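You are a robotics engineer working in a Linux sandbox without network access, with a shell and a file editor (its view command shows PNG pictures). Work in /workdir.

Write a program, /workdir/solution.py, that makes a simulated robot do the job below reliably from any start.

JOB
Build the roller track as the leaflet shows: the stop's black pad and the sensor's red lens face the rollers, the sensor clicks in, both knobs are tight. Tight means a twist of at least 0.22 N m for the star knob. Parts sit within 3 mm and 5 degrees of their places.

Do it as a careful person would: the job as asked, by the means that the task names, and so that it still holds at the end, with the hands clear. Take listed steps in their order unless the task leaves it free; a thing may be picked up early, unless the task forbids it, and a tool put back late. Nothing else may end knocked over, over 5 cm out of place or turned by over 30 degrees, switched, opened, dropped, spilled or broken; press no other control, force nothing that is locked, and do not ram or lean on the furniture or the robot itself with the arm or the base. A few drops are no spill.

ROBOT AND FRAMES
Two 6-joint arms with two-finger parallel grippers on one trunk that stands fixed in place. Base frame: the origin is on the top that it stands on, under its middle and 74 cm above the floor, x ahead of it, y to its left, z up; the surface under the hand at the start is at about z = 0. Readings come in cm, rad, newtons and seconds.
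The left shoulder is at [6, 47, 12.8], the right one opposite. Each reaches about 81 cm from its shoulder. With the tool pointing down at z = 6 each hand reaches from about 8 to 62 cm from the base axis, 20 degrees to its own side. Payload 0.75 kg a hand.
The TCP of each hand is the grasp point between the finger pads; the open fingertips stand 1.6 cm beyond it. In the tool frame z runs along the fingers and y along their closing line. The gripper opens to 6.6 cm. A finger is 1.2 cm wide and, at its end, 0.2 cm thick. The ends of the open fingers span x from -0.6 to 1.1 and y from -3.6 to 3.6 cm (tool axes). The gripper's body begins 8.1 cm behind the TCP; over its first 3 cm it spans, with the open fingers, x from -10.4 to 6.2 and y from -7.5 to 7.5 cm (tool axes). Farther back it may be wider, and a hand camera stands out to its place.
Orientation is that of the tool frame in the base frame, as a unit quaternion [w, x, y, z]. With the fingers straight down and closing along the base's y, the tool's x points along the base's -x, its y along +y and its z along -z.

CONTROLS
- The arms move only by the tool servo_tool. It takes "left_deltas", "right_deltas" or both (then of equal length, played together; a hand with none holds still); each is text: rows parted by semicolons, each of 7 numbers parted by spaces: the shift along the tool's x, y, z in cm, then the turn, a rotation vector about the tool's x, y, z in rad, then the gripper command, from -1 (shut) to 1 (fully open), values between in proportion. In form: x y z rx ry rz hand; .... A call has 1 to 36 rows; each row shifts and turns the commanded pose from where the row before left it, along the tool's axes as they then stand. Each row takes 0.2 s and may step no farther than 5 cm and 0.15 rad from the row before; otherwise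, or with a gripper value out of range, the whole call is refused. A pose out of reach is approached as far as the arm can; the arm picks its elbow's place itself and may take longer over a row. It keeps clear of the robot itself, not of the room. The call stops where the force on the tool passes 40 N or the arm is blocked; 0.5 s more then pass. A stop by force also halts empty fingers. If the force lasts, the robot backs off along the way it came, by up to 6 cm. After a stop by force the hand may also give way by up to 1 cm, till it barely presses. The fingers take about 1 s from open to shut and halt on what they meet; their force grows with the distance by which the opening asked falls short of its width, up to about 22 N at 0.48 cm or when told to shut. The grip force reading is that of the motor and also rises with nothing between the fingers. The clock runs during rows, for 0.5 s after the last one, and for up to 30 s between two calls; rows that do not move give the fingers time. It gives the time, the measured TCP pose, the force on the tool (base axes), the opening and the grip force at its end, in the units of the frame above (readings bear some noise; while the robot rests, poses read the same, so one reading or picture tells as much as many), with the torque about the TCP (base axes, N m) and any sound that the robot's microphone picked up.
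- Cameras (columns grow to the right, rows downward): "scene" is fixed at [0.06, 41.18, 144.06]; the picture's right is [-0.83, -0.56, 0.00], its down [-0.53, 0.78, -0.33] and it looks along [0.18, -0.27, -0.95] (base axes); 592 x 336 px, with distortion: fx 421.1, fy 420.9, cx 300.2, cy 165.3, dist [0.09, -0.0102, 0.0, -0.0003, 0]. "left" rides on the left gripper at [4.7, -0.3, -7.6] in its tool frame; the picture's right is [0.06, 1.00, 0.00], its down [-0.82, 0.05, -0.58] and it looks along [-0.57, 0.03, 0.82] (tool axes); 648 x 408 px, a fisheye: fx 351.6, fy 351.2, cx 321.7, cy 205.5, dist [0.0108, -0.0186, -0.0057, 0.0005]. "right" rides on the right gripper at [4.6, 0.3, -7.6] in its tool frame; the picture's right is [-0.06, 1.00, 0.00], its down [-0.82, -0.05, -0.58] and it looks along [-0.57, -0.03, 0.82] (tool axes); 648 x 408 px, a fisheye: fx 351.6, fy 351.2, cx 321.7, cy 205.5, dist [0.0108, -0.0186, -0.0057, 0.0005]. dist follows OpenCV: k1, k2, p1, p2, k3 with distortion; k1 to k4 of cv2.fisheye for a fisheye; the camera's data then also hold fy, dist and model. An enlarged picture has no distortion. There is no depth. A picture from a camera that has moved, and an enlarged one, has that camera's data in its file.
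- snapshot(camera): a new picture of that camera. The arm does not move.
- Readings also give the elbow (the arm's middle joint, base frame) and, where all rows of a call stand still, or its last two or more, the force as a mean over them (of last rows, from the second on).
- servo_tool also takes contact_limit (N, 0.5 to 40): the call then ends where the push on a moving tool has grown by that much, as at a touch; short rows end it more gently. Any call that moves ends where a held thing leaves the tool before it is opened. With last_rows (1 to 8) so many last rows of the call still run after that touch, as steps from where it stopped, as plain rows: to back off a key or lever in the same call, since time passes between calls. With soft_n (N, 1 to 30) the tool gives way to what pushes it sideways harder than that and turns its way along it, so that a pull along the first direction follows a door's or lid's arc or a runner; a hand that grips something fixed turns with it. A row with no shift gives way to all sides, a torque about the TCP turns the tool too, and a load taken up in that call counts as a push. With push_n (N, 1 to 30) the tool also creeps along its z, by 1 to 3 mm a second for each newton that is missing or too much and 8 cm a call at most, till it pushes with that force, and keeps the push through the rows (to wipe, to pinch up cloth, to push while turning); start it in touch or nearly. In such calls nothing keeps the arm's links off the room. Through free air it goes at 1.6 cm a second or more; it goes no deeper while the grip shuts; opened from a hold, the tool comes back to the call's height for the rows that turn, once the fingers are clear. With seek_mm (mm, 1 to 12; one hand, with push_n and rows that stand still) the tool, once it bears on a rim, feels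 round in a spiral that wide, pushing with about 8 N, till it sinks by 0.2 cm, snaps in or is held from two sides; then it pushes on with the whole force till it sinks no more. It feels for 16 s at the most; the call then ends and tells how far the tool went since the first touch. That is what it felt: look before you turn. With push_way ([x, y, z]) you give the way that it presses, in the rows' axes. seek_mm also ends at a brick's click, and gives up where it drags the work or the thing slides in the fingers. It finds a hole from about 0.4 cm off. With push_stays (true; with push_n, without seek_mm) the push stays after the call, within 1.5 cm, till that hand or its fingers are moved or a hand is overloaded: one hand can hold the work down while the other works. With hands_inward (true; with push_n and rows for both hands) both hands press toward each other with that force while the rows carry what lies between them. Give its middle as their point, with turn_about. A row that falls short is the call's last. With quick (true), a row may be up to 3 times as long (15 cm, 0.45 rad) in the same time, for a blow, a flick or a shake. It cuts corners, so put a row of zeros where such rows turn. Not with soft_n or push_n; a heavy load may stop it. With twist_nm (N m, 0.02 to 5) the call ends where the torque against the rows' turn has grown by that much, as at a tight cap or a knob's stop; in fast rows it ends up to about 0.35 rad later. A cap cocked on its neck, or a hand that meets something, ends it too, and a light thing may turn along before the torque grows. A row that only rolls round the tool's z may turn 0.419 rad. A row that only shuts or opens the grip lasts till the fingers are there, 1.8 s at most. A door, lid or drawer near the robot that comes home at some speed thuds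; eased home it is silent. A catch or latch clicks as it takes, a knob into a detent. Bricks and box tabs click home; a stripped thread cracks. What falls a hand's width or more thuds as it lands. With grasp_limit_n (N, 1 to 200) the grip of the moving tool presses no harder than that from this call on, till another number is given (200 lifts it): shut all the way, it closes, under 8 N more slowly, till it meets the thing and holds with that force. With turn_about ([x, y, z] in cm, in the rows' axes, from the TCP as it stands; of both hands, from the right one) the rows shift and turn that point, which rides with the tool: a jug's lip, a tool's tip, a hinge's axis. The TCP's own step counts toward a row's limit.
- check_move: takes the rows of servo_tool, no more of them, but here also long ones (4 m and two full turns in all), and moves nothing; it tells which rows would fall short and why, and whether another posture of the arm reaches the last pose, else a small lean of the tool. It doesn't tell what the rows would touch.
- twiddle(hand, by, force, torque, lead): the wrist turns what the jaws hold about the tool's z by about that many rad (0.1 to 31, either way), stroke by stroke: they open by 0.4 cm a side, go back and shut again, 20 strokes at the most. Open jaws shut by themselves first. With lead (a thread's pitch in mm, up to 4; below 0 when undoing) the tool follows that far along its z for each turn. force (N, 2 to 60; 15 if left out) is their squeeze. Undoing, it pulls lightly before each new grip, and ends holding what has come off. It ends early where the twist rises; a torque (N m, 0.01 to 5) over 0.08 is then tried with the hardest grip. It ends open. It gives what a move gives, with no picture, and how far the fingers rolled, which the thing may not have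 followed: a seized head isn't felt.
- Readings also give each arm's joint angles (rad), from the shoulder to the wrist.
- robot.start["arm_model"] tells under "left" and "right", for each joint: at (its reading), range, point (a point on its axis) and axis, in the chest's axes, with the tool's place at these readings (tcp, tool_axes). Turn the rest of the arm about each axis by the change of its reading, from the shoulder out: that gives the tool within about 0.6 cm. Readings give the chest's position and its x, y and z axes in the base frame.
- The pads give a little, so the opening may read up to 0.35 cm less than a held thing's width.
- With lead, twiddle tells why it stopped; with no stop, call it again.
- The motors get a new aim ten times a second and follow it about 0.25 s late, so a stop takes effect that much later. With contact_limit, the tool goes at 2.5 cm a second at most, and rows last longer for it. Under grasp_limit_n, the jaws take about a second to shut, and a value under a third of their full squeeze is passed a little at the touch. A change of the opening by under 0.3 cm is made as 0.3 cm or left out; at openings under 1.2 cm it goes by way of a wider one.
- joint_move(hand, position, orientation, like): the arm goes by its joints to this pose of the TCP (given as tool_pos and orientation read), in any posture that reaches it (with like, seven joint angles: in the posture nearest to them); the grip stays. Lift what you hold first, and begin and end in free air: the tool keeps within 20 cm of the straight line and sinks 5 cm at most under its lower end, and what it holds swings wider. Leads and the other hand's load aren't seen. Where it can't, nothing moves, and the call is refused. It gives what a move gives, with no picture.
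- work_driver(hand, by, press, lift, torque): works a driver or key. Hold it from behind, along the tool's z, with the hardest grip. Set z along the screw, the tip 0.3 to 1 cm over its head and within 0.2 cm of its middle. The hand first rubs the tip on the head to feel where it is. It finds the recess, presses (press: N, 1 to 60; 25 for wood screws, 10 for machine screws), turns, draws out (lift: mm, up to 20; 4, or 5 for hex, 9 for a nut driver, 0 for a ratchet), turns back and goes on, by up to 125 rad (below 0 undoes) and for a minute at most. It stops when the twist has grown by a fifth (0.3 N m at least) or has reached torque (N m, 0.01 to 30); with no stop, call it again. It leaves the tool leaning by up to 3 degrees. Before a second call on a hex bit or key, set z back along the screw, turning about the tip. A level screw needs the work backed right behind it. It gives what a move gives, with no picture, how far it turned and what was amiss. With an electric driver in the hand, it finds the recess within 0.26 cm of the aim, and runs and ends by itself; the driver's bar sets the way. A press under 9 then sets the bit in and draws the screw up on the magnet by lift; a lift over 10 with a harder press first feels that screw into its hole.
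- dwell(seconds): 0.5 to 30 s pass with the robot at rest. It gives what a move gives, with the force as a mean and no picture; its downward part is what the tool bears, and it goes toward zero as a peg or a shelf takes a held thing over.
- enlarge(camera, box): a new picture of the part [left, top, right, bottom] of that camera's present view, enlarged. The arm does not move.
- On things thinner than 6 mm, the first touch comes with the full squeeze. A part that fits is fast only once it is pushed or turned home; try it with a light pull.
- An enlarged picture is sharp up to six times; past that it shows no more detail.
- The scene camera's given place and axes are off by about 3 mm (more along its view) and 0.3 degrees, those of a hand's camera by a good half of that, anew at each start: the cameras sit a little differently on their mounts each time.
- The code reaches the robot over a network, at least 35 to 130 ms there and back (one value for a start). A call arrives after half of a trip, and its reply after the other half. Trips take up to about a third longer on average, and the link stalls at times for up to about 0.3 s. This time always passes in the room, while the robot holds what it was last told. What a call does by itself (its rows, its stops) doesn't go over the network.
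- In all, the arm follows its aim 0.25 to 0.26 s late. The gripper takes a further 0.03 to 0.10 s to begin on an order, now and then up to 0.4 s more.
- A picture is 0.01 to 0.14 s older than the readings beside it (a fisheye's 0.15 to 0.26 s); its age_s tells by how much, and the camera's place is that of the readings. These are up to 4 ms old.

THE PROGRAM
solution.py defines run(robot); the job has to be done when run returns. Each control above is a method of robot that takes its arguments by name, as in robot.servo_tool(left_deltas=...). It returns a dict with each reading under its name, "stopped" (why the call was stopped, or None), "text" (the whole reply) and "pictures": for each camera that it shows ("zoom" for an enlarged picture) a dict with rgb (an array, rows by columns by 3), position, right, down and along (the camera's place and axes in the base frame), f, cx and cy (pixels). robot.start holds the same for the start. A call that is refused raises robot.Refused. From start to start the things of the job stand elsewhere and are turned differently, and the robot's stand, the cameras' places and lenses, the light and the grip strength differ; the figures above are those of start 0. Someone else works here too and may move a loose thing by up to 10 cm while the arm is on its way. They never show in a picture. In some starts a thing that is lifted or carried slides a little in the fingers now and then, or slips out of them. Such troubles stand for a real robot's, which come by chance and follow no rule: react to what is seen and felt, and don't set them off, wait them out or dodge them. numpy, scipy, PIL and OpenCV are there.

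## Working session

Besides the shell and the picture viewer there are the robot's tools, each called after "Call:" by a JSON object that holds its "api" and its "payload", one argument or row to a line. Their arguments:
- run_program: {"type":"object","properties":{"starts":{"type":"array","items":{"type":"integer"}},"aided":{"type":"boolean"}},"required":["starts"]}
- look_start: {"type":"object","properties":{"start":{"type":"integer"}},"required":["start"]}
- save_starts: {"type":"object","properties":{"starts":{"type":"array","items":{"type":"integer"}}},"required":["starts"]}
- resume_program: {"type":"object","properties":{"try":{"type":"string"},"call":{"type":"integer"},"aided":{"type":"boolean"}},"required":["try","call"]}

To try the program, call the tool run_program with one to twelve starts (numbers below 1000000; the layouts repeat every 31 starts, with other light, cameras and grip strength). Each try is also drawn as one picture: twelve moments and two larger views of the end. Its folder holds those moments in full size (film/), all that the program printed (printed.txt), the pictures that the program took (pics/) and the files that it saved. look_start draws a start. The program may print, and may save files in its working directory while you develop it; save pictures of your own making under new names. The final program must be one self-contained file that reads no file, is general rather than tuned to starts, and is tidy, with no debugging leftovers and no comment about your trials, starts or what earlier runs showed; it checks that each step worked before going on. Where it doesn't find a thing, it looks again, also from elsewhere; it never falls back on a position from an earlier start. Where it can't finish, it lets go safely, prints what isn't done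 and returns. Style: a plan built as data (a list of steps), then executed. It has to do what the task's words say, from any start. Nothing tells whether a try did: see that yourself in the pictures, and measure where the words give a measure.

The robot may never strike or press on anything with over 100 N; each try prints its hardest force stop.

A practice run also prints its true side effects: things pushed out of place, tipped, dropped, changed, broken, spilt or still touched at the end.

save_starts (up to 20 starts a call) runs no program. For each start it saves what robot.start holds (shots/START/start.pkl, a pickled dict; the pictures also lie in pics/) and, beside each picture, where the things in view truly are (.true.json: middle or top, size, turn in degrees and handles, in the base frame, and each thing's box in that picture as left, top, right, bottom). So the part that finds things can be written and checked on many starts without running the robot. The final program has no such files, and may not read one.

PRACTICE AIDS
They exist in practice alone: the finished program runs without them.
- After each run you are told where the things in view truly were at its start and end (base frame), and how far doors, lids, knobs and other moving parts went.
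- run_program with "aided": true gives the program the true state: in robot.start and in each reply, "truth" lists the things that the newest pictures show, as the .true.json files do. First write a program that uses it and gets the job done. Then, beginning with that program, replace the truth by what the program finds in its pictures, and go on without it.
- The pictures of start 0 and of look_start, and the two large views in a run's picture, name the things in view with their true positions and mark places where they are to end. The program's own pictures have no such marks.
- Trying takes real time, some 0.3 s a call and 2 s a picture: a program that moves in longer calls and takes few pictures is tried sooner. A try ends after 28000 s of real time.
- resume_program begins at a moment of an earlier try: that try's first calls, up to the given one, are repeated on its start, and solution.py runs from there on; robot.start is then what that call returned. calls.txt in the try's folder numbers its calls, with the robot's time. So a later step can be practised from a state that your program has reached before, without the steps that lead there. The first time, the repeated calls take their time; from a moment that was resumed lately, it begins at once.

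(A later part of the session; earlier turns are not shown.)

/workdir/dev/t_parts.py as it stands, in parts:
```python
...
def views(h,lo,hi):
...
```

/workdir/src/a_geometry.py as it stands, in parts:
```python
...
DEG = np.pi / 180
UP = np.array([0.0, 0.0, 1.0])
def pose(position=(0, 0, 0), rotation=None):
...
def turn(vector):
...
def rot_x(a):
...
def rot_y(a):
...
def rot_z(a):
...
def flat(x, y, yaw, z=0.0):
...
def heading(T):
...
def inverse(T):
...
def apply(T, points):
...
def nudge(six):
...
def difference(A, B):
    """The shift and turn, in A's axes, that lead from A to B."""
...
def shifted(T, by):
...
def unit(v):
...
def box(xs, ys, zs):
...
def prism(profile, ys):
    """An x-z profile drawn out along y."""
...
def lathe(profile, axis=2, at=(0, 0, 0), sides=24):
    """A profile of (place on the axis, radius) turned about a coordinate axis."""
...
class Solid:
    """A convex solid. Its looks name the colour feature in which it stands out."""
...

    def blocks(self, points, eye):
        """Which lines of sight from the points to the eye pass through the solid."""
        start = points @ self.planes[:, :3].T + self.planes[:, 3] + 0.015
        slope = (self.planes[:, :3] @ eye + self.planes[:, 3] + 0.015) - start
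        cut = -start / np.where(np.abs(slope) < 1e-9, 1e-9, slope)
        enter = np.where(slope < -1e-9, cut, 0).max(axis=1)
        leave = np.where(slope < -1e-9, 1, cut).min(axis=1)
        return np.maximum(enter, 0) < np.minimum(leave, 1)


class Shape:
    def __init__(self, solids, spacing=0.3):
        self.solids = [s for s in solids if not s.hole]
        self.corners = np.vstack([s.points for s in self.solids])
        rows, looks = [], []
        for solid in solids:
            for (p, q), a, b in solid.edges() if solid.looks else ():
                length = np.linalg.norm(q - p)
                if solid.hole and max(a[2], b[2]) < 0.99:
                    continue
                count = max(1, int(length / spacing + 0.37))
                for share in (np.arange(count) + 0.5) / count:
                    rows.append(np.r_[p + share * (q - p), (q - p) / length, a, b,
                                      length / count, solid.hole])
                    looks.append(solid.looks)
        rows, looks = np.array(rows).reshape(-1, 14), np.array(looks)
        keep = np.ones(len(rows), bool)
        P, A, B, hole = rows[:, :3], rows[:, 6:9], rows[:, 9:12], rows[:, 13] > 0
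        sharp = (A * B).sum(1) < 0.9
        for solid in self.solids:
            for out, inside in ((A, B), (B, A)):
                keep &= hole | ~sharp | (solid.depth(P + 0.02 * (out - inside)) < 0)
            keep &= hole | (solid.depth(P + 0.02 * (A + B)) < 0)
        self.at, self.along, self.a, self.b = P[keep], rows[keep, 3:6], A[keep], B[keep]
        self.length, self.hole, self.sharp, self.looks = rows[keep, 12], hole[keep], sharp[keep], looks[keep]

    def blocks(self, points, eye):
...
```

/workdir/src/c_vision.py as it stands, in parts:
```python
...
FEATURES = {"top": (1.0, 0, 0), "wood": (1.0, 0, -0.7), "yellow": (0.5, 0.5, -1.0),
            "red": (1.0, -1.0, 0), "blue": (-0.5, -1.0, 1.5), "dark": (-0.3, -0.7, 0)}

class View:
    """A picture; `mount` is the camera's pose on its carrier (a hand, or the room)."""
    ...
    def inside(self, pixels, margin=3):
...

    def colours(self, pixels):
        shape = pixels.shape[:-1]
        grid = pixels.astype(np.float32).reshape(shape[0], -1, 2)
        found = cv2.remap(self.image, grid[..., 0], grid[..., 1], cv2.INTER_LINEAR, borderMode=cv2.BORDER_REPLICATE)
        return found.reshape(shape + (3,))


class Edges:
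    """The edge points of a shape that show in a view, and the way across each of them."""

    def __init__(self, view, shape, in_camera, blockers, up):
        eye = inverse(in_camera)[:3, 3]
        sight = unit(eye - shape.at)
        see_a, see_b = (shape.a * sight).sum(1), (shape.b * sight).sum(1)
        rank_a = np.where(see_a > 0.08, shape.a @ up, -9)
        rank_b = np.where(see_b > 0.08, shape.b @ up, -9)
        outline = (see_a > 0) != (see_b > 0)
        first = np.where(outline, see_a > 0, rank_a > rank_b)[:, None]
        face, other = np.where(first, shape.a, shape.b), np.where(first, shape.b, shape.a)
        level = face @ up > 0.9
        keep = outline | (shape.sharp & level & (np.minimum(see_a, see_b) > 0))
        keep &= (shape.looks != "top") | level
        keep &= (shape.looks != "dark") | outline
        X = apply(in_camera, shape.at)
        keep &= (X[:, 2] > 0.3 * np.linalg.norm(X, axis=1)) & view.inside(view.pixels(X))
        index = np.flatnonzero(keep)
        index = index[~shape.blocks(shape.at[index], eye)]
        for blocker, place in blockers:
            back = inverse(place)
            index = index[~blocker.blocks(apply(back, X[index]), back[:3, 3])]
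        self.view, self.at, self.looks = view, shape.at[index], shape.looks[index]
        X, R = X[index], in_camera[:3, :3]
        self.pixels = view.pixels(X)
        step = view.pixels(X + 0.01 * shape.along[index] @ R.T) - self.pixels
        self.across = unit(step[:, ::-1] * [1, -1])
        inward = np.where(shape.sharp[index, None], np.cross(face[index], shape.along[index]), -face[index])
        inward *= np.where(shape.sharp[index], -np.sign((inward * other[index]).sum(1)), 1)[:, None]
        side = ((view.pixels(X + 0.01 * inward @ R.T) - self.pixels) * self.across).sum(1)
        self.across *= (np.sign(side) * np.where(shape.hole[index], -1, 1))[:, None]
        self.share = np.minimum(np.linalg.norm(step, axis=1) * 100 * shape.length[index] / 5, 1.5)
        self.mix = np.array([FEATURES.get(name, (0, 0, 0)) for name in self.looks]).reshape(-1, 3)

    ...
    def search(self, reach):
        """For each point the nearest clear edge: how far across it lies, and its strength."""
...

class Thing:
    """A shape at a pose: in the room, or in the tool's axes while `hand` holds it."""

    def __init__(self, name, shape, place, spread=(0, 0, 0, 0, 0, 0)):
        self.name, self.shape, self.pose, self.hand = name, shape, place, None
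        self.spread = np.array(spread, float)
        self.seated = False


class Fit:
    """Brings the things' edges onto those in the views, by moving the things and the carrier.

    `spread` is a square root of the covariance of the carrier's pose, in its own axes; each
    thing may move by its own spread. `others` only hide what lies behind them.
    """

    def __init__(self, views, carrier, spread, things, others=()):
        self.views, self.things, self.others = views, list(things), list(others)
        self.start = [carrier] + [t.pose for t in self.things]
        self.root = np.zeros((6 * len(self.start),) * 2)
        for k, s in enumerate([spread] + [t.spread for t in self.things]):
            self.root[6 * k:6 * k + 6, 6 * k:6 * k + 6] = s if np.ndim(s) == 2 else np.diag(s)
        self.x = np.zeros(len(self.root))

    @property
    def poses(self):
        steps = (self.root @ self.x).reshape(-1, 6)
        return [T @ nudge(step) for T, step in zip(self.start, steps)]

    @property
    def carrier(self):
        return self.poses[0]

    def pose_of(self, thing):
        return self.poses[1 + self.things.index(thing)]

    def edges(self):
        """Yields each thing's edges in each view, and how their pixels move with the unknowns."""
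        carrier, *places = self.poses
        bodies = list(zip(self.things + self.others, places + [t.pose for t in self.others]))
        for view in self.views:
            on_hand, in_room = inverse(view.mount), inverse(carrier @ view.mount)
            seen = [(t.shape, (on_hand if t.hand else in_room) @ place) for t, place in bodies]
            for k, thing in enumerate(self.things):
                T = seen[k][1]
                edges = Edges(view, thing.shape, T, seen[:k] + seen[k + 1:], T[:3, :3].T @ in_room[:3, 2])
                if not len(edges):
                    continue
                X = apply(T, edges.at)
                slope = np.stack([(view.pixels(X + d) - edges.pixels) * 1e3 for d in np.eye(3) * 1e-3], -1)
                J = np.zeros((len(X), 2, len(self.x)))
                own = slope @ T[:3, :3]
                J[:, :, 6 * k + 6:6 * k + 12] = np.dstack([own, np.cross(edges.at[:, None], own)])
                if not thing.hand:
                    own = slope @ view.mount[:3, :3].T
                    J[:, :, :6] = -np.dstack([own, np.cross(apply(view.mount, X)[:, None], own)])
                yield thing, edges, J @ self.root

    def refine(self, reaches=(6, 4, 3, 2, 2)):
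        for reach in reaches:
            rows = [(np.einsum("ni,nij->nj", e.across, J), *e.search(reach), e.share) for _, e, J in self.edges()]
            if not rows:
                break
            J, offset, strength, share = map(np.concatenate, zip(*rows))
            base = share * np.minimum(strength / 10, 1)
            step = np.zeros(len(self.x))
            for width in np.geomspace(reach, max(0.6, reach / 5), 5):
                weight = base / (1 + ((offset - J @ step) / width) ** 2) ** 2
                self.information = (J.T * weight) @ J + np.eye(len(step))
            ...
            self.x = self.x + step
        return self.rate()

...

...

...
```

View /workdir/pics/a.png

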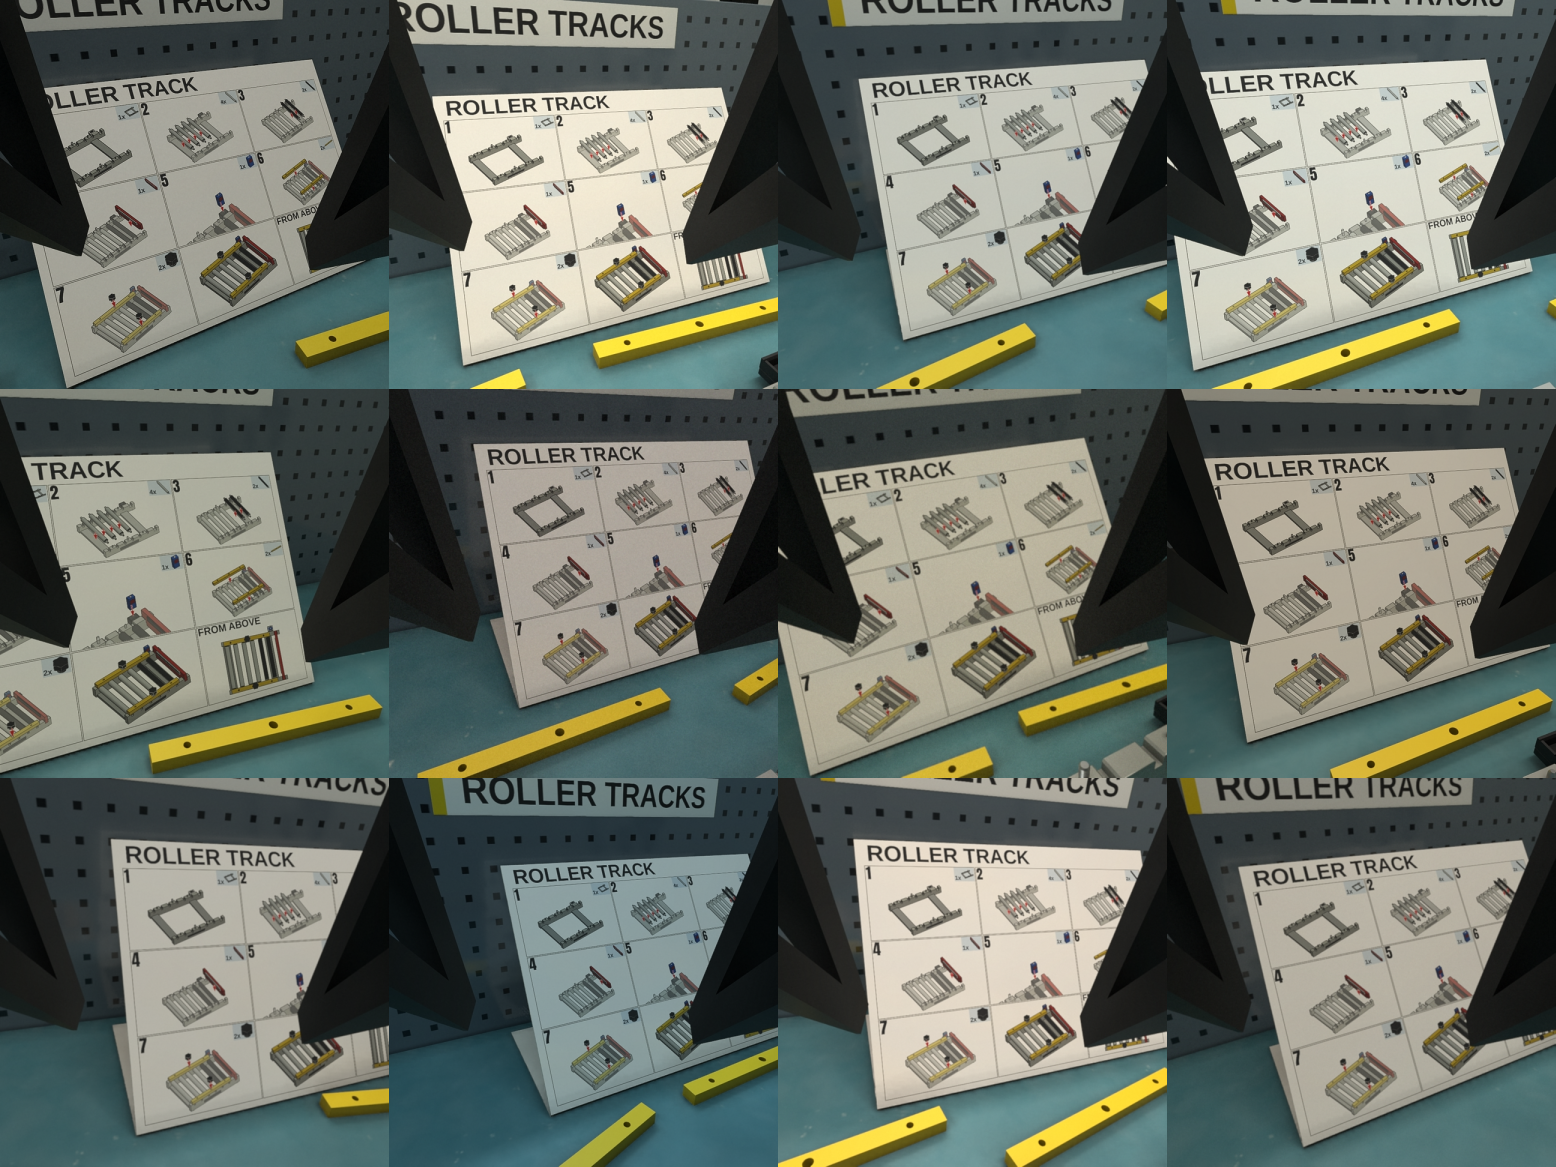

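View /workdir/pics/b.png

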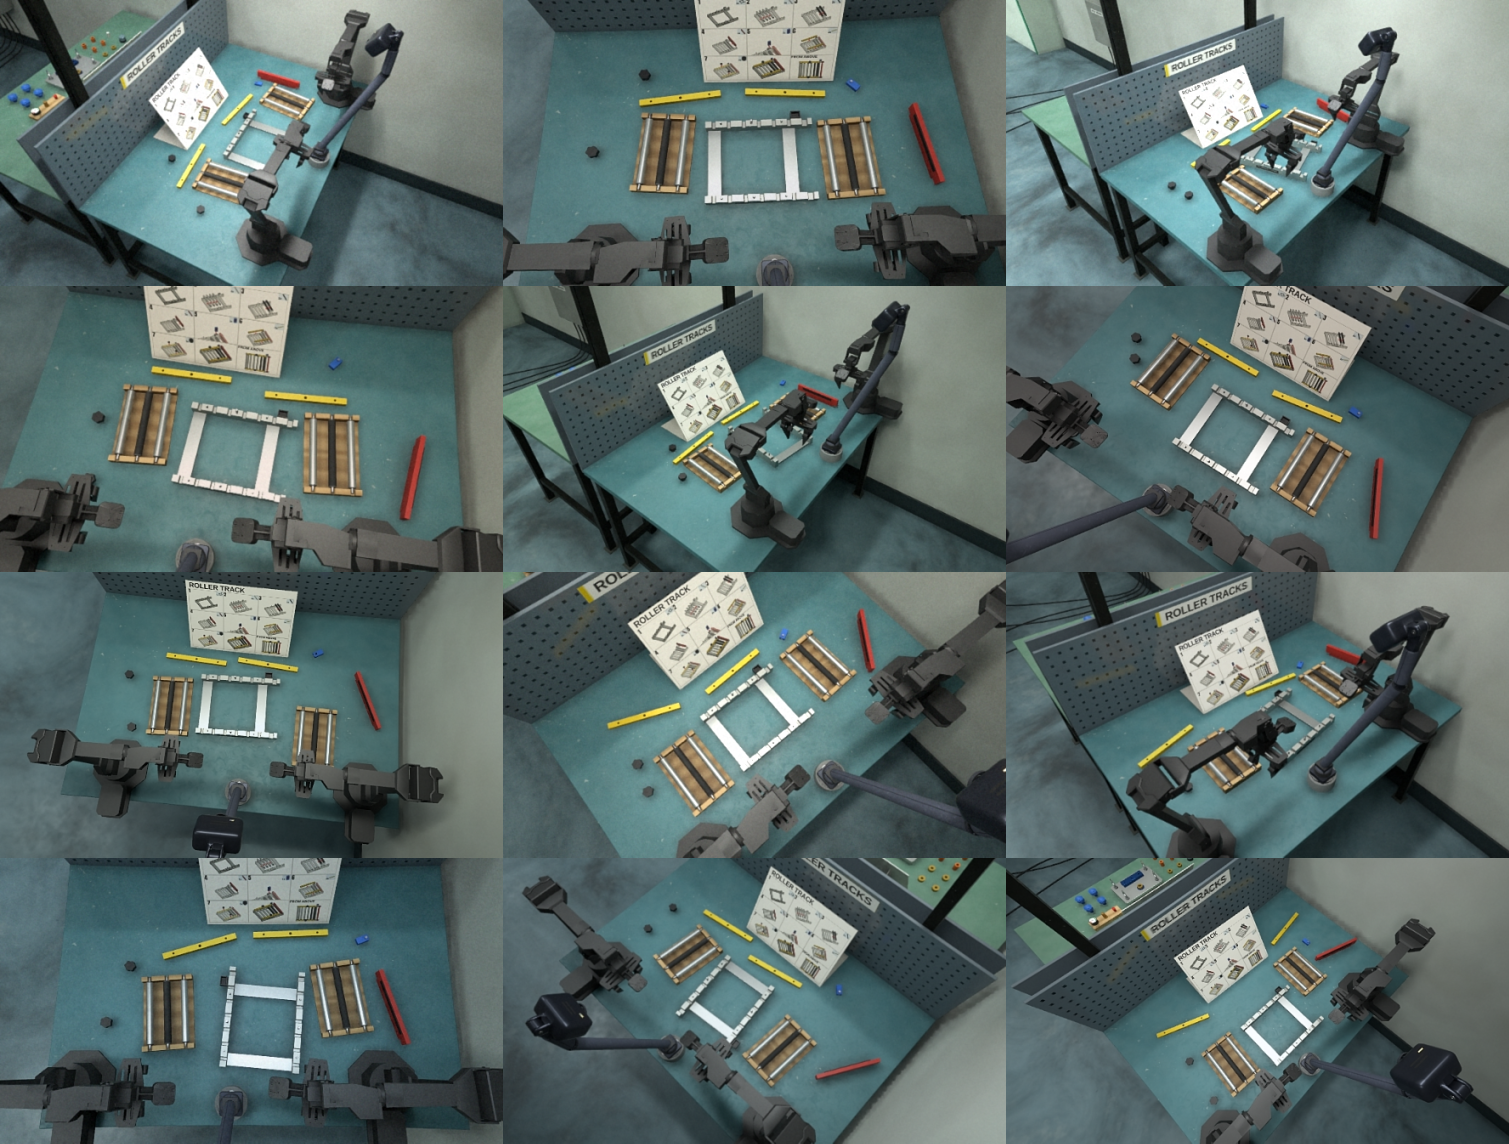

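```bash
cd /workdir; mkdir -p dev/old; cp src/*.py dev/old/; cat > src/b_parts.py <<'EOF'
# --------------------------------------------------------------------------------------
# The parts of the kit, the bench and the gripper
# --------------------------------------------------------------------------------------

HALF_TURN = flat(0, 0, np.pi)
TIP = 1.58          # from the TCP to the fingertips
PAD_X = 0.3         # the middle of the pads, along the tool's x
WIDE = 6.6          # the opening of the open gripper
SIDE_Y, SIDE_TOP = 11.39, 4.1
SLOTS = 4.6 * (np.arange(6) - 2.5)
CRADLE_BEDS = [pose((x, 0, 2.2)) for x in (-5.6, 0, 5.6)]


class Kind:
    """What is known of a sort of thing.

    `rests` are the ways it can lie on the bench, the usual one first. `twins` are turns that
    leave it the same, `mix_ups` turns after which it only looks much the same.
    """

    def __init__(self, name, solids, rests=(pose(),), twins=(pose(),), mix_ups=(), grasps=(), spacing=0.3):
        self.name, self.shape = name, Shape(solids, spacing)
        self.rests, self.twins, self.mix_ups, self.grasps = rests, twins, mix_ups, list(grasps)


class Grasp:
    """A pose of the tool in a thing's axes, with the width between the fingers."""

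    def __init__(self, place, width, cost):
        self.pose, self.width, self.cost = place, width, cost


def grasps(point, closing, approach, pitches, width, beyond, cost=0.0, pad=PAD_X):
    """Grasps over a point, both ways round, with the fingertips `beyond` it."""
    for pitch, sign in itertools.product(pitches, (1, -1)):
        y, z = sign * np.array(closing, float), turn(np.multiply(closing, pitch * DEG)) @ approach
        R = np.c_[np.cross(y, z), y, z]
        yield Grasp(pose(point - R @ (pad, 0, TIP - beyond), R), width, cost)


def comb(ends, ys, foot, top, slots, looks):
    """A wall with chamfered slots, each given by its middle, half width and floor."""
    solids, start, lead = [], ends[0], 0
    for middle, half, floor in slots + [(ends[1], 0, None)]:
        end, trail = middle - half, 0.17 if floor else 0
        solids.append(Solid(prism([(start, foot), (end, foot), (end, top - trail), (end - trail, top),
                                   (start + lead, top), (start, top - lead)], ys), looks))
        if floor:
            solids.append(Solid(box((end, middle + half), ys, (foot, floor)), looks))
        start, lead = middle + half, trail
    return solids


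def frame_kind():
    """Its origin lies between the studs; x runs to the stop's slot, y to the socket's side."""
    solids = [Solid(box((s * 9.55, s * 13.46), (-10.39, 10.39), (0.3, 1.24)), "top") for s in (1, -1)]
    solids.append(Solid(box((12.16, 15.24), (12.95, 15.24), (0.12, 3.38)), "dark"))
    slots = [(x, 0.46, 3.0) for x in SLOTS] + [(16.3, 0.77, 2.6)]
    for y in (SIDE_Y, -SIDE_Y):
        solids += comb((-13.98, 18.48), (y - 1, y + 1), 0.1, SIDE_TOP, slots, "top")
        solids.append(Solid(lathe([(SIDE_TOP, 0.39), (6.12, 0.39), (6.42, 0.31)], 2, (0, y, 0), 16), "any"))
        for x in (-9.2, 9.2):
            solids.append(Solid(lathe([(SIDE_TOP, 0.3), (5.03, 0.3), (5.31, 0.18)], 2, (x, y, 0), 16), "any"))
    return Kind("frame", solids, mix_ups=[HALF_TURN])


def cradle_kind():
    solids = [Solid(box((-8.2, 8.2), (-12.2, 12.2), (0, 0.5)), "wood")]
    for y in (11.4, -11.4):
        solids += comb((-8.2, 8.2), (y - 0.8, y + 0.8), 0.5, 2.6, [(x, 0.55, 1.8) for x in (-5.6, 0, 5.6)], "wood")
    return Kind("cradle", solids, twins=[pose(), HALF_TURN])


def roller_kind(name):
    solids = [Solid(lathe([(-10.32, 0.95), (-10.05, 1.15), (10.05, 1.15), (10.32, 0.95)], 1, sides=32), "any"),
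              Solid(lathe([(-11.8, 0.4), (11.8, 0.4)], 1, sides=16), "any")]
    spins = np.arange(-60, 61, 10) * DEG
    holds = [g for a in spins[3:-3] for g in grasps((0, 0, 0), rot_y(a)[:, 0], -rot_y(a)[:, 2], range(-30, 31, 10), 2.3, 0.8)]
    twins = [T @ pose(rotation=rot_y(a)) for T in (pose(), HALF_TURN) for a in spins]
    return Kind(name, solids, [pose((0, 0, 1.15))], twins, grasps=holds)


def stop_kind():
    """Its pad is on the side of -x."""
    solids = [Solid(box((-0.69, 0.69), (-12.4, 12.4), (1.15, 5)), "red"),
              Solid(box((-0.69, 0.69), (-10.32, 10.32), (0, 1.15)), "red"),
              Solid(box((-1, -0.69), (-9, 9), (3.2, 4.7)), "dark")]
    holds = grasps((-0.15, 0, 4.0), (1, 0, 0), -UP, range(-40, 41, 10), 1.7, 0.7)
    return Kind("end stop", solids, mix_ups=[HALF_TURN], grasps=holds)


def sensor_kind():
    """Its lens looks along -y, its cable stub along +y."""
    solids = [Solid(box((-1.09, 1.09), (-0.68, 0.68), (0, 4.2)), "blue"),
              Solid(lathe([(0.68, 0.4), (1.32, 0.4)], 1, (0, 0, 3.27), 16), "any")]
    lying = pose((0, 2.1, 0.68), rot_x(np.pi / 2))
    holds = list(grasps((0, 0, 3.3), (1, 0, 0), -UP, (-20, -10, 0, 10, 20), 2.2, 0.5))
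    holds += grasps((0, 0.15, 3.0), (1, 0, 0), -UP, (-42, -48), 2.2, 0.3)
    holds += grasps((0, 0.1, 2.2), (1, 0, 0), -UP, (-70, -90, -110), 2.2, 0.45)
    return Kind("sensor", solids, [lying, pose()], mix_ups=[pose((0, 0, 4.2), rot_y(np.pi))], grasps=holds, spacing=0.12)


def guide_kind():
    solids = [Solid(box((-12.8, 12.8), (-1, 1), (0, 1.57)), "yellow")]
    for x, r in ((-9.2, 0.365), (0, 0.465), (9.2, 0.365)):
        solids.append(Solid(lathe([(0, r), (1.57, r)], 2, (x, 0, 0), 16), "yellow", hole=True))
    holds = [g for x in (0, -4.6, 4.6) for g in grasps((x, 0, 0.9), (0, 1, 0), -UP, range(-40, 41, 10), 2.0, 0.55, abs(x) / 2)]
    return Kind("guide rail", solids, twins=[pose(), HALF_TURN], grasps=holds)


def knob_kind():
    solids = [Solid(lathe([(0, 1.0), (1.1, 1.0)]), "dark"), Solid(lathe([(1.1, 1.47), (2.5, 1.47)]), "dark")]
    sixths = [rot_z(k * np.pi / 3) for k in range(6)]
    solids += [Solid(lathe([(1.1, 0.58), (2.5, 0.58)], 2, 1.14 * R[:, 0], 16), "dark") for R in sixths]
    holds = [g for R in sixths[:3] for g in grasps((0, 0, 1.8), R[:, 1], -UP, (0,), 3.0, 0.7, pad=0)]
    holds += [g for R in sixths[:3] for g in grasps((0, 0, 1.8), R[:, 1], -UP, (-45, -30, -15, 15, 30, 45), 3.0, 0.6)]
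    return Kind("star knob", solids, twins=[flat(0, 0, k * np.pi / 6) for k in range(12)], grasps=holds, spacing=0.15)


def leaflet_kind():
    """The sheet on its stand, which leans back along +x."""
    solids = [Solid(prism([(-9.6, 0.1), (-9.4, 0), (4.1, 26.4), (3.9, 26.5)], (-21, 21)), "paper")]
    for k in range(1, 9):
        solids.append(Solid(prism([(-9.3 + 1.5 * k, 0), (-9.3 + 1.5 * k, 2.9 * k), (9.6, 0)], (-19, 19))))
    return Kind("leaflet", solids, spacing=1.0)


def bench_kind():
    """The corner between the pegboard ahead and the wall on the right."""
    return Kind("bench", [Solid(box((-65, 0), (0, 125), (-0.01, 0)), "bench"),
                          Solid(box((0.4, 3), (0, 140), (0, 60))), Solid(box((-130, 3), (-3, -0.4), (0, 100)))], spacing=1.5)


FRAME, CRADLE, LEAFLET, BENCH = frame_kind(), cradle_kind(), leaflet_kind(), bench_kind()
STEEL, BRAKE = roller_kind("steel roller"), roller_kind("brake roller")
STOP, SENSOR, GUIDE, KNOB = stop_kind(), sensor_kind(), guide_kind(), knob_kind()


def finger_shape(sign):
    """A finger, its pad in the plane y = 0, on the side of y that `sign` gives."""
    blade = [(0.91, 0, TIP), (0.91, 0.17, TIP), (-0.07, 0, 1.54), (-0.07, 0.16, 1.54),
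             (-3.2, 0.86, -7), (2.59, 3.94, -7), (2.59, 0.96, -7), (-3.2, 2.5, -7)]
    root = np.vstack([lathe([(0.35, 1.15), (5.5, 1.15)], 1, (1.6, 0, -5.1), 12), box((-2.5, 2.5), (0.55, 5.5), (-6, -8))])
    return Shape([Solid(np.multiply(blade, (1, sign, 1)), "dark"), Solid(root * (1, sign, 1))])


FINGERS = {sign: finger_shape(sign) for sign in (-1, 1)}
HAND = Shape([Solid(box((-4, 6.2), (-7.5, 7.5), (-13, -8.1))), Solid(box((-10.4, -4), (-3.2, 3.2), (-14, -8.1))),
              Solid(box((-5, 5), (-4.5, 4.5), (-24, -13)))])
LINK = Shape([Solid(box((-4.5, 4.5), (-4.5, 4.5), (-3, 35)))])
TRUNK = Shape([Solid(lathe([(0, 5.5), (4, 5.5)], sides=8)), Solid(lathe([(0, 3), (72, 3)], sides=8))]
              + [Solid(lathe([(0, r), (h, r)], 2, (6, y, 0), 12)) for y in (47, -47) for r, h in ((11, 3), (7.5, 18))])
MOUNTS = {"left": pose((4.69, -0.29, -7.69), turn(np.array([-28.06, -26.41, 83.63]) * DEG)),
          "right": pose((4.61, 0.29, -7.54), turn(np.array([-26.88, -28.48, 90.22]) * DEG))}


def fingers(gap):
    return [(shape, pose((0, sign * gap / 2, 0))) for sign, shape in FINGERS.items()]


EOF
python3 - <<'EOF'
s=open('/workdir/src/c_vision.py').read()
a=s.index('class Thing:')
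s=s[:a]
s=s.replace('''"red": (1.0, -1.0, 0), "blue": (-0.5, -1.0, 1.5), "dark": (-0.3, -0.7, 0)}''','''"red": (1.0, -1.0, 0), "blue": (-0.5, -1.0, 1.5), "dark": (-0.3, -0.7, 0),
            "paper": (0.5, 0.3, 0.2), "bench": (-1.5, 1.5, 0), "any": (0, 0, 0)}''')
s=s.replace("self.mix = np.array([FEATURES.get(name, (0, 0, 0)) for name in self.looks])","self.mix = np.array([FEATURES[name] for name in self.looks])")
s=s.replace('''    def colours(self, pixels):''','''    def slopes(self, blur):
        """How the colours change along the columns and the rows, per width of the blur."""
        soft = cv2.GaussianBlur(self.image, (0, 0), 0.55 * blur)
        return [cv2.Sobel(soft, cv2.CV_32F, *d, borderType=cv2.BORDER_REPLICATE) * (blur / 8) for d in ((1, 0), (0, 1))]

    def colours(self, pixels):''')
s=s.replace('''        for blocker, place in blockers:
            back = inverse(place)
            index = index[~blocker.blocks(apply(back, X[index]), back[:3, 3])]
''','''        index = index[~hidden(X[index], np.zeros(3), blockers)]
''')
s+='''class Fit:
    """Brings the bodies' edges onto those in the views, by moving the bodies and the carrier.

    A body is a shape with its pose in the room. The covariance is that of the carrier's pose
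    and of each body's, all in their own axes. `others` stand still and `riders` move with the
    carrier; both only hide what lies behind them.
    """

    def __init__(self, views, carrier, bodies, covariance, others=(), riders=()):
        self.views, self.others, self.riders = views, list(others), list(riders)
        self.shapes = [shape for shape, _ in bodies]
        self.start = [carrier] + [place for _, place in bodies]
        sizes, ways = np.linalg.eigh(covariance)
        self.root = (ways * np.sqrt(np.abs(sizes)))[:, sizes > 1e-10]
        self.x = np.zeros(self.root.shape[1])
        self.information = np.eye(len(self.x))

    @property
    def poses(self):
        """The carrier's pose, then the bodies'."""
        steps = (self.root @ self.x).reshape(-1, 6)
        return [T @ nudge(step) for T, step in zip(self.start, steps)]

    def edges(self):
        """Yields each body's edges in each view, and how their pixels move with the unknowns."""
        carrier, *places = self.poses
        for view in self.views:
            in_room = inverse(carrier @ view.mount)
            seen = [(shape, in_room @ T) for shape, T in list(zip(self.shapes, places)) + self.others]
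            seen += [(shape, inverse(view.mount) @ T) for shape, T in self.riders]
            for k, (shape, T) in enumerate(seen[:len(places)]):
                edges = Edges(view, shape, T, seen[:k] + seen[k + 1:], places[k][2, :3])
                if not len(edges):
                    continue
                X = apply(T, edges.at)
                slope = np.stack([(view.pixels(X + d) - edges.pixels) * 1e3 for d in np.eye(3) * 1e-3], -1)
                own, eye = slope @ T[:3, :3], slope @ view.mount[:3, :3].T
                J = np.dstack([own, np.cross(edges.at[:, None], own)]) @ self.root[6 * k + 6:6 * k + 12]
                J -= np.dstack([eye, np.cross(apply(view.mount, X)[:, None], eye)]) @ self.root[:6]
                yield k, edges, J

    def refine(self, reaches):
        for reach in reaches:
            rows = [(np.einsum("ni,nij->nj", e.across, J), *e.search(reach), e.share) for _, e, J in self.edges()]
            if not rows:
                break
            J, offset, strength, share = map(np.concatenate, zip(*rows))
            base = 0.5 * share * np.minimum(strength / 10, 1)
            step = np.zeros(len(self.x))
            for width in np.geomspace(reach, max(0.8, reach / 5), 5):
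                weight = base / (1 + ((offset - J @ step) / width) ** 2) ** 2
                self.information = (J.T * weight) @ J + np.eye(len(step))
                step = np.linalg.solve(self.information, J.T @ (weight * offset) - self.x)
            self.x = self.x + step
        return self.rate()

    def rate(self):
        """Notes for each body how much edge should show, and what share of it does."""
        self.shown, met = np.full(len(self.shapes), 1e-6), np.zeros(len(self.shapes))
        for k, edges, _ in self.edges():
            offset, strength = edges.search(2.5)
            self.shown[k] += edges.share.sum()
            met[k] += edges.share @ (np.minimum(strength / 6, 1) * np.exp(-0.5 * (offset / 1.3) ** 2))
        self.match = met / self.shown
        self.score = met.sum() - 0.4 * self.shown.sum() - 0.5 * self.x @ self.x
        return self

    def guesses(self, count):
        """The most promising values of the unknowns, from a grid over their main effects."""
        view = self.views[0]
        parts = [(e, J) for _, e, J in self.edges() if e.view is view]
        if not parts:
            return []
        pixels, across, mix, share = (np.concatenate([getattr(e, n) for e, _ in parts])
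                                      for n in ("pixels", "across", "mix", "share"))
        J = np.concatenate([J for _, J in parts])
        pick = np.searchsorted(np.cumsum(share), (np.arange(160) + 0.5) / 160 * share.sum())
        pixels, across, mix, J = pixels[pick], across[pick], mix[pick], J[pick]
        _, sizes, ways = np.linalg.svd(J.reshape(-1, J.shape[2]) / np.sqrt(len(J)), full_matrices=False)
        sizes, ways, pitch = sizes[:4], ways[:4], 2.5
        while np.prod(2 * (3 * sizes // pitch) + 1) > 30000:
            pitch *= 1.1
        axes = [np.arange(-n, n + 1) * pitch / (s + 1e-9) for s in sizes for n in [3 * s // pitch]]
        grid = np.stack(np.meshgrid(*axes), -1).reshape(-1, len(sizes))
        grid = grid[(grid ** 2).sum(1) < 13] @ ways
        slopes = view.slopes(pitch)
        merit = -0.5 * (grid ** 2).sum(1)
        for p, n, m, j in zip(pixels, across, mix, J):
            at = p + grid @ j.T
            col, row = np.clip(at + 0.5, 0, view.size - 1).astype(int).T
            value = edge_strength([s[row, col] for s in slopes], n, m)
            merit += np.where(view.inside(at), np.clip(value / 25, -0.3, 1), 0.15)
        best = []
        while len(best) < count and merit.max() > -np.inf:
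            best.append(grid[merit.argmax()])
            merit[np.linalg.norm((grid - best[-1]) @ ways.T * sizes, axis=1) < 2.2 * pitch] = -np.inf
        return [self.x + step for step in best if np.linalg.norm(step @ ways.T * sizes) > 2]

    def solve(self, count=3):
        tries = []
        for x in [self.x] + self.guesses(count):
            self.x = x
            tries.append((self.refine((7, 5, 3)).score, self.x))
        self.x = max(tries, key=lambda t: t[0])[1]
        return self.refine((4, 2.5, 2.5))


def edge_strength(slopes, across, mix):
    """How clearly the slopes of colour show an edge with that way across it and that mix."""
    change, aside = (slopes[0] * a + slopes[1] * b for a, b in (across, (across[1], -across[0])))
    if np.any(mix):
        return change @ mix - 0.7 * np.abs(aside @ mix)
    return 0.4 * (np.linalg.norm(change, axis=-1) - np.linalg.norm(aside, axis=-1))


class Sweep:
    """Searches a stretch of the bench, in one view, for places where a shape's edges show."""

    def __init__(self, view, camera, low, high, blockers, pitch):
        self.view, self.in_room, self.eye, self.pitch = view, inverse(camera), camera[:3, 3], pitch
        self.low, self.high, self.blockers = np.array(low, float), np.array(high, float), blockers
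        self.middle = np.r_[(self.low + self.high) / 2, 0]
        self.slopes = view.slopes(max(1.0, pitch * view.focus[0] / np.linalg.norm(self.middle - self.eye)))

    def layer(self, height, pad):
        """The slopes of colour over the grid at a height, and where that is in view."""
        xs, ys = (np.arange(a - pad * self.pitch, b + (pad + 0.5) * self.pitch, self.pitch) for a, b in zip(self.low, self.high))
        points = np.stack(np.meshgrid(xs, ys, [height], indexing="ij"), -1)[:, :, 0]
        X = apply(self.in_room, points)
        pixels = self.view.pixels(X).astype(np.float32)
        coarse = points[::3, ::3]
        covered = hidden(coarse.reshape(-1, 3), self.eye, self.blockers).reshape(coarse.shape[:2])
        shown = self.view.inside(pixels) & (X[..., 2] > 1) & ~covered.repeat(3, 0).repeat(3, 1)[:len(xs), :len(ys)]
        return [cv2.remap(s, pixels[..., 0], pixels[..., 1], cv2.INTER_LINEAR) for s in self.slopes], shown

    def best(self, shape, placings, count, apart):
        """The best poses, each with its merit, from shifting the placings over the stretch."""
        pad = int(np.linalg.norm(shape.at, axis=1).max() / self.pitch + 3 / self.pitch)
        layers, maps, top, choice = {}, {}, None, None
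        for k, placing in enumerate(placings):
            edges = Edges(self.view, shape, self.in_room @ shifted(placing, self.middle), [], placing[2, :3], cropped=False)
            pick = np.searchsorted(np.cumsum(edges.share), (np.arange(90) + 0.5) / 90 * edges.share.sum())
            total = 0
            for (x, y, z), (a, b), looks in zip(apply(placing, edges.at[pick]), edges.across[pick], edges.looks[pick]):
                height, way = round(z / 0.6) * 0.6, round(np.arctan2(b, a) * 8 / np.pi) % 16 * np.pi / 8
                if height not in layers:
                    layers[height] = self.layer(height, pad)
                if (height, way, looks) not in maps:
                    slopes, shown = layers[height]
                    value = edge_strength(slopes, (np.cos(way), np.sin(way)), np.float32(FEATURES[looks]))
                    maps[height, way, looks] = np.where(shown, np.clip(value / (np.abs(value) + 4), -0.2, 1), 0.15).astype(np.float16)
                i, j, whole = pad + round(x / self.pitch), pad + round(y / self.pitch), maps[height, way, looks]
                total = total + whole[i:len(whole) - 2 * pad + i, j:whole.shape[1] - 2 * pad + j].astype(np.float32) / 90
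            if top is None:
                top, choice = total, np.zeros(total.shape, int)
            choice[total > top], top = k, np.maximum(top, total)
        found = []
        for _ in range(count):
            i, j = np.unravel_index(top.argmax(), top.shape)
            found.append((top[i, j], shifted(placings[choice[i, j]], np.r_[self.low + self.pitch * np.array([i, j]), 0])))
            cv2.circle(top, (int(j), int(i)), int(apart / self.pitch), -1.0, -1)
        return found


'''
s=s.replace("def __init__(self, view, shape, in_camera, blockers, up):","def __init__(self, view, shape, in_camera, blockers, up, cropped=True):")
s=s.replace("        keep &= (X[:, 2] > 0.3 * np.linalg.norm(X, axis=1)) & view.inside(view.pixels(X))\n","        keep &= (X[:, 2] > 0.3 * np.linalg.norm(X, axis=1)) & (view.inside(view.pixels(X)) | (not cropped))\n")
open('/workdir/src/c_vision.py','w').write(s)
g=open('/workdir/src/a_geometry.py').read()
g=g.replace('''        self.corners = np.vstack([s.points for s in self.solids])
''','''        self.corners = np.vstack([s.points for s in self.solids])
        self.centre = (self.corners.max(0) + self.corners.min(0)) / 2
        self.radius = np.linalg.norm(self.corners - self.centre, axis=1).max()
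        self.centres, self.radii = np.array([s.centre for s in self.solids]), np.array([s.radius for s in self.solids])
''')
a=g.index("    def blocks(self, points, eye):\n        hidden = np.zeros")
g=g[:a]+'''    def blocks(self, points, eye):
        covered = np.zeros(len(points), bool)
        offsets = self.centres - eye
        along = offsets @ unit(points - eye).T
        near = (offsets ** 2).sum(1)[:, None] - along ** 2 < self.radii[:, None] ** 2
        near &= along - self.radii[:, None] < np.linalg.norm(points - eye, axis=1)
        for k in np.flatnonzero(near.any(axis=1)):
            index = np.flatnonzero(near[k] & ~covered)
            covered[index] = self.solids[k].blocks(points[index], eye)
        return covered


def hidden(points, eye, bodies):
    """Which points are hidden from the eye by the bodies: shapes with their poses."""
    covered = np.zeros(len(points), bool)
    for shape, place in bodies:
        back, index = inverse(place), np.flatnonzero(~covered)
        covered[index] = shape.blocks(apply(back, points[index]), apply(back, eye))
    return covered


'''
open('/workdir/src/a_geometry.py','w').write(g)
EOF
cat > src/d_arm.py <<'EOF'
# --------------------------------------------------------------------------------------
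# The arms
# --------------------------------------------------------------------------------------

SIDES = {"left": 1, "right": -1}
LOWEST = np.array([-1.2, -0.6, 0.3, -2.0, 0.3, -2.9])       # the joints' range that is used
HIGHEST = np.array([1.75, 1.19, 2.75, 2.0, 2.12, 2.9])
STRETCH = 59.6                                              # from the shoulder to the wrist, at most


def shoulder(side):
    return np.array([6, 47 * side, 12.8])


def links(side, q):
    """The poses of the upper arm, the forearm and the tool."""
    upper = pose(shoulder(side), rot_z(-side * q[0]) @ rot_y(q[1]))
    fore = upper @ pose((6, 0, 30), rot_y(q[2]))
    return upper, fore, fore @ pose((0, 0, 30), rot_z(-side * q[3]) @ rot_y(q[4]) @ rot_z(-side * q[5])) @ pose((0, 0, 20))


def forward(side, q):
    return links(side, q)[2]


def jacobian(side, q):
    T = forward(side, q)
    return np.array([difference(T, forward(side, q + d)) * 1e4 for d in np.eye(6) * 1e-4]).T


def joints(side, T):
    """The joint angles for one or many poses of the tool; out of reach, the elbow is straight."""
    wrist = T[..., :3, 3] - 20 * T[..., :3, 2] - shoulder(side)
    upper, kink = np.hypot(6, 30), np.arctan2(6, 30)
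    bend = np.arccos(np.clip(((wrist ** 2).sum(-1) - upper ** 2 - 900) / (60 * upper), -1, 1))
    swing = np.arctan2(wrist[..., 1], wrist[..., 0])
    lean = (np.arctan2(np.hypot(wrist[..., 0], wrist[..., 1]), wrist[..., 2])
            - np.arctan2(30 * np.sin(bend), upper + 30 * np.cos(bend)) - kink)
    fore = Rotation.from_euler("ZY", np.stack([swing, lean + bend + kink], -1).reshape(-1, 2)).as_matrix()
    M = (fore.transpose(0, 2, 1) @ T[..., :3, :3].reshape(-1, 3, 3)).reshape(T.shape[:-2] + (3, 3))
    return np.stack([-side * swing, lean, bend + kink, -side * np.arctan2(M[..., 1, 2], M[..., 0, 2]),
                     np.arccos(np.clip(M[..., 2, 2], -1, 1)), -side * np.arctan2(M[..., 2, 1], -M[..., 2, 0])], -1)


def stretch(side, T):
    return np.linalg.norm(T[..., :3, 3] - 20 * T[..., :3, 2] - shoulder(side), axis=-1)


def arm_bodies(side, q, gap):
    upper, fore, tool = links(side, q)
    return [(LINK, upper), (LINK, upper @ pose((5, 0, 0))), (LINK, fore), (HAND, tool)] + [(s, tool @ T) for s, T in fingers(gap)]


EOF
cat > dev/ld.py <<'EOF'
import glob,json,pickle,sys,os,time
for _f in sorted(glob.glob('/workdir/src/*.py')): exec(compile(open(_f).read(),_f,'exec'))
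np.set_printoptions(precision=2,suppress=True,linewidth=170)
def q2R(q): return Rotation.from_quat([q[1],q[2],q[3],q[0]]).as_matrix()
def overlay(view,edges,scale=2,search=2.5):
    im=cv2.resize(view.rgb,None,fx=scale,fy=scale,interpolation=cv2.INTER_CUBIC)
    for e in edges:
        if not len(e) or e.view is not view: continue
        o,s=e.search(search)
        for p,n,oo,ss in zip(e.pixels,e.across,o,s):
            c=(0,255,0) if ss>0 and abs(oo)<1.2 else (255,0,255) if ss==0 else (255,128,0)
            cv2.circle(im,tuple(int(v) for v in ((p+.5)*scale-.5)*16),12,c,-1,cv2.LINE_AA,4)
    return im
def show(ims,cols=2,out='a'):
    w=max(i.shape[1] for i in ims); h=max(i.shape[0] for i in ims); M=np.zeros((h*((len(ims)+cols-1)//cols),w*cols,3),np.uint8)
    for k,i in enumerate(ims): M[k//cols*h:k//cols*h+i.shape[0],k%cols*w:k%cols*w+i.shape[1]]=i
    cv2.imwrite(f'/workdir/pics/{out}.png',M[...,::-1])
def tpose(t):
    T=flat(*t['centre'][:2],t['yaw']*DEG)
    return T@pose((-2.25,-1.4,0)) if t['name']=='track frame' else T
EOF
cat > dev/t_sweep.py <<'EOF'
exec(open('/workdir/dev/ld.py').read())
ims=[]
def yaws(rest,a,b,step): return [flat(0,0,y*DEG)@rest for y in np.arange(a,b,step)]
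for st in map(int,sys.argv[1:]):
    L=pickle.load(open(f'runs/008_start{st}/log.pkl','rb')); TR=json.load(open(f'shots/{st}/pics/000_scene.true.json'))['things']
    v=View(L[2][2]['pictures']['scene']); r=L[1][2]; t0=time.time()
    B=[(TRUNK,pose())]+[b for h,s in SIDES.items() for b in arm_bodies(s,np.delete(r[h+'_joint angles'],2),6.6)]
    out=[]; E=[]
    for K,name,lo,hi,pl,pitch,n in ((LEAFLET,'leaflet',(55,-25),(80,25),yaws(pose(),-12,13,2),.6,1),(BENCH,'',(68,-95),(100,-52),yaws(pose(),-8,9,1),.7,1),(FRAME,'track frame',(12,-25),(50,25),yaws(pose(),0,360,3),.5,1),
        (CRADLE,'roller cradle',(10,-60),(60,60),yaws(pose(),0,180,4),.5,2),(GUIDE,'guide rail',(10,-70),(75,70),yaws(pose(),0,180,3),.5,2),(STOP,'end stop',(10,-70),(75,70),yaws(pose(),0,180,3),.5,1),
        (SENSOR,'photo sensor',(10,-70),(75,70),yaws(SENSOR.rests[0],0,180,15),.3,1),(KNOB,'star knob',(10,-70),(75,70),yaws(pose(),0,60,20),.3,2)):
        f=Sweep(v,v.given,lo,hi,B,pitch).best(K.shape,pl,n+1,4)
        tr=[tpose(t) for t in TR if t['name']==name]
        out.append(K.name[:5]+' '+' '.join('%.2f(%.1f)'%(m,min([np.linalg.norm((T-t)[:2,3]) for t in tr] or [-1])) for m,T in f))
        if K is BENCH: out.append(str(f[0][1][:2,3])+'%.0f'%(heading(f[0][1])/DEG))
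        for m,T in f[:n]: E.append(Edges(v,K.shape,inverse(v.given)@T,B,T[2,:3]))
        B+=[(K.shape,T) for m,T in f[:n]]
    print(st,' | '.join(out),'%.1fs'%(time.time()-t0)); ims.append(overlay(v,E,1.3))
show(ims[:6])
EOF
python3 dev/t_sweep.py 2 4 6 11 12 15 3 5 7 8 9 13
```

```text
2 leafl 0.80(2.3) 0.40(1.5) | bench 0.33(-1.0) 0.31(-1.0) | [ 83.4 -56.5]1 | frame 0.47(1.1) 0.30(19.2) | cradl 0.55(1.6) 0.45(1.4) 0.43(6.4) | guide 0.79(0.7) 0.78(0.9) 0.63(4.6) | end s 0.70(0.9) 0.52(4.4) | senso 0.66(2.1) 0.41(70.7) | star  0.80(1.1) 0.76(0.8) 0.51(18.2) 3.8s
4 leafl 0.73(-1.0) 0.52(-1.0) | bench 0.34(-1.0) 0.33(-1.0) | [ 84.1 -65.6]1 | frame 0.30(1.0) 0.25(30.2) | cradl 0.39(1.7) 0.32(2.7) 0.28(11.7) | guide 0.36(42.8) 0.33(38.4) 0.33(34.5) | end s 0.38(1.4) 0.35(33.3) | senso 0.63(0.5) 0.42(36.6) | star  0.78(0.9) 0.77(1.0) 0.60(79.2) 3.7s
6 leafl 0.80(4.5) 0.56(2.4) | bench 0.32(-1.0) 0.30(-1.0) | [ 84.8 -52.3]1 | frame 0.27(19.8) 0.27(2.8) | cradl 0.46(2.6) 0.33(5.7) 0.30(7.2) | guide 0.54(3.4) 0.50(7.1) 0.48(11.0) | end s 0.43(73.5) 0.43(80.7) | senso 0.64(1.9) 0.41(30.4) | star  0.74(2.6) 0.74(1.9) 0.55(79.9) 3.7s
11 leafl 0.88(1.4) 0.46(4.1) | bench 0.26(-1.0) 0.23(-1.0) | [ 73.6 -68.4]-1 | frame 0.36(1.2) 0.26(19.0) | cradl 0.41(1.7) 0.35(1.5) 0.34(29.8) | guide 0.78(1.1) 0.61(5.8) 0.58(3.0) | end s 0.36(60.1) 0.35(64.0) | senso 0.68(1.4) 0.44(17.8) | star  0.49(59.2) 0.43(79.0) 0.42(59.4) 3.7s
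12 leafl 0.56(1.0) 0.34(6.0) | bench 0.25(-1.0) 0.25(-1.0) | [ 79.2 -71.2]0 | frame 0.65(0.9) 0.38(4.3) | cradl 0.67(1.1) 0.66(0.8) 0.38(3.3) | guide 0.85(0.8) 0.84(1.2) 0.64(3.9) | end s 0.60(1.0) 0.56(64.8) | senso 0.68(3.0) 0.43(33.8) | star  0.63(0.9) 0.54(31.2) 0.53(0.9) 3.7s
15 leafl 0.77(-1.0) 0.33(-1.0) | bench 0.26(-1.0) 0.23(-1.0) | [ 82.  -67.7]0 | frame 0.66(0.5) 0.40(9.6) | cradl 0.71(0.6) 0.56(0.8) 0.40(5.0) | guide 0.83(0.6) 0.79(0.7) 0.64(4.5) | end s 0.71(1.0) 0.63(3.5) | senso 0.67(1.4) 0.40(28.6) | star  0.68(0.7) 0.55(14.7) 0.51(72.3) 3.9s
3 leafl 0.61(0.7) 0.35(3.5) | bench 0.20(-1.0) 0.19(-1.0) | [ 79.9 -62.1]-1 | frame 0.67(0.5) 0.49(22.4) | cradl 0.70(1.0) 0.67(0.6) 0.40(3.3) | guide 0.85(0.8) 0.85(0.5) 0.66(3.8) | end s 0.63(0.2) 0.63(84.8) | senso 0.72(2.0) 0.40(14.0) | star  0.67(0.7) 0.64(0.8) 0.43(66.8) 3.8s
5 leafl 0.62(0.4) 0.33(4.5) | bench 0.22(-1.0) 0.21(-1.0) | [ 79.2 -71.2]0 | frame 0.65(0.7) 0.39(4.5) | cradl 0.76(0.3) 0.70(0.4) 0.41(8.7) | guide 0.82(0.4) 0.82(0.6) 0.65(38.8) | end s 0.53(30.8) 0.51(38.0) | senso 0.66(2.7) 0.43(55.9) | star  0.64(0.6) 0.50(22.7) 0.48(55.9) 4.0s
7 leafl 0.68(-1.0) 0.33(-1.0) | bench 0.21(-1.0) 0.18(-1.0) | [ 79.9 -71.2]0 | frame 0.66(0.3) 0.46(4.5) | cradl 0.72(0.6) 0.69(0.5) 0.39(24.5) | guide 0.83(0.8) 0.81(0.8) 0.66(4.4) | end s 0.57(36.3) 0.54(29.1) | senso 0.70(2.6) 0.42(43.5) | star  0.68(0.9) 0.63(0.6) 0.52(74.2) 4.0s
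8 leafl 0.75(1.2) 0.41(3.2) | bench 0.24(-1.0) 0.22(-1.0) | [ 79.9 -61.4]0 | frame 0.64(0.7) 0.38(6.4) | cradl 0.66(0.3) 0.46(0.9) 0.32(3.7) | guide 0.83(0.2) 0.83(0.5) 0.64(4.7) | end s 0.62(0.8) 0.50(33.5) | senso 0.70(2.7) 0.43(27.7) | star  0.68(0.1) 0.60(0.1) 0.47(18.1) 3.8s
9 leafl 0.66(1.8) 0.36(10.2) | bench 0.21(-1.0) 0.21(-1.0) | [ 82.  -57.9]0 | frame 0.68(0.8) 0.47(24.1) | cradl 0.78(1.1) 0.71(0.7) 0.45(5.5) | guide 0.85(1.0) 0.84(0.8) 0.67(53.5) | end s 0.65(1.4) 0.58(28.5) | senso 0.71(1.1) 0.40(54.4) | star  0.64(0.8) 0.62(0.8) 0.52(76.4) 4.0s
13 leafl 0.75(0.9) 0.36(11.9) | bench 0.25(-1.0) 0.22(-1.0) | [ 81.3 -66.3]1 | frame 0.64(0.5) 0.36(9.3) | cradl 0.67(0.4) 0.64(0.2) 0.40(4.5) | guide 0.81(0.5) 0.81(0.2) 0.68(48.9) | end s 0.67(0.2) 0.52(47.9) | senso 0.63(2.3) 0.38(58.0) | star  0.72(0.5) 0.68(0.7) 0.49(77.7) 3.9s
```

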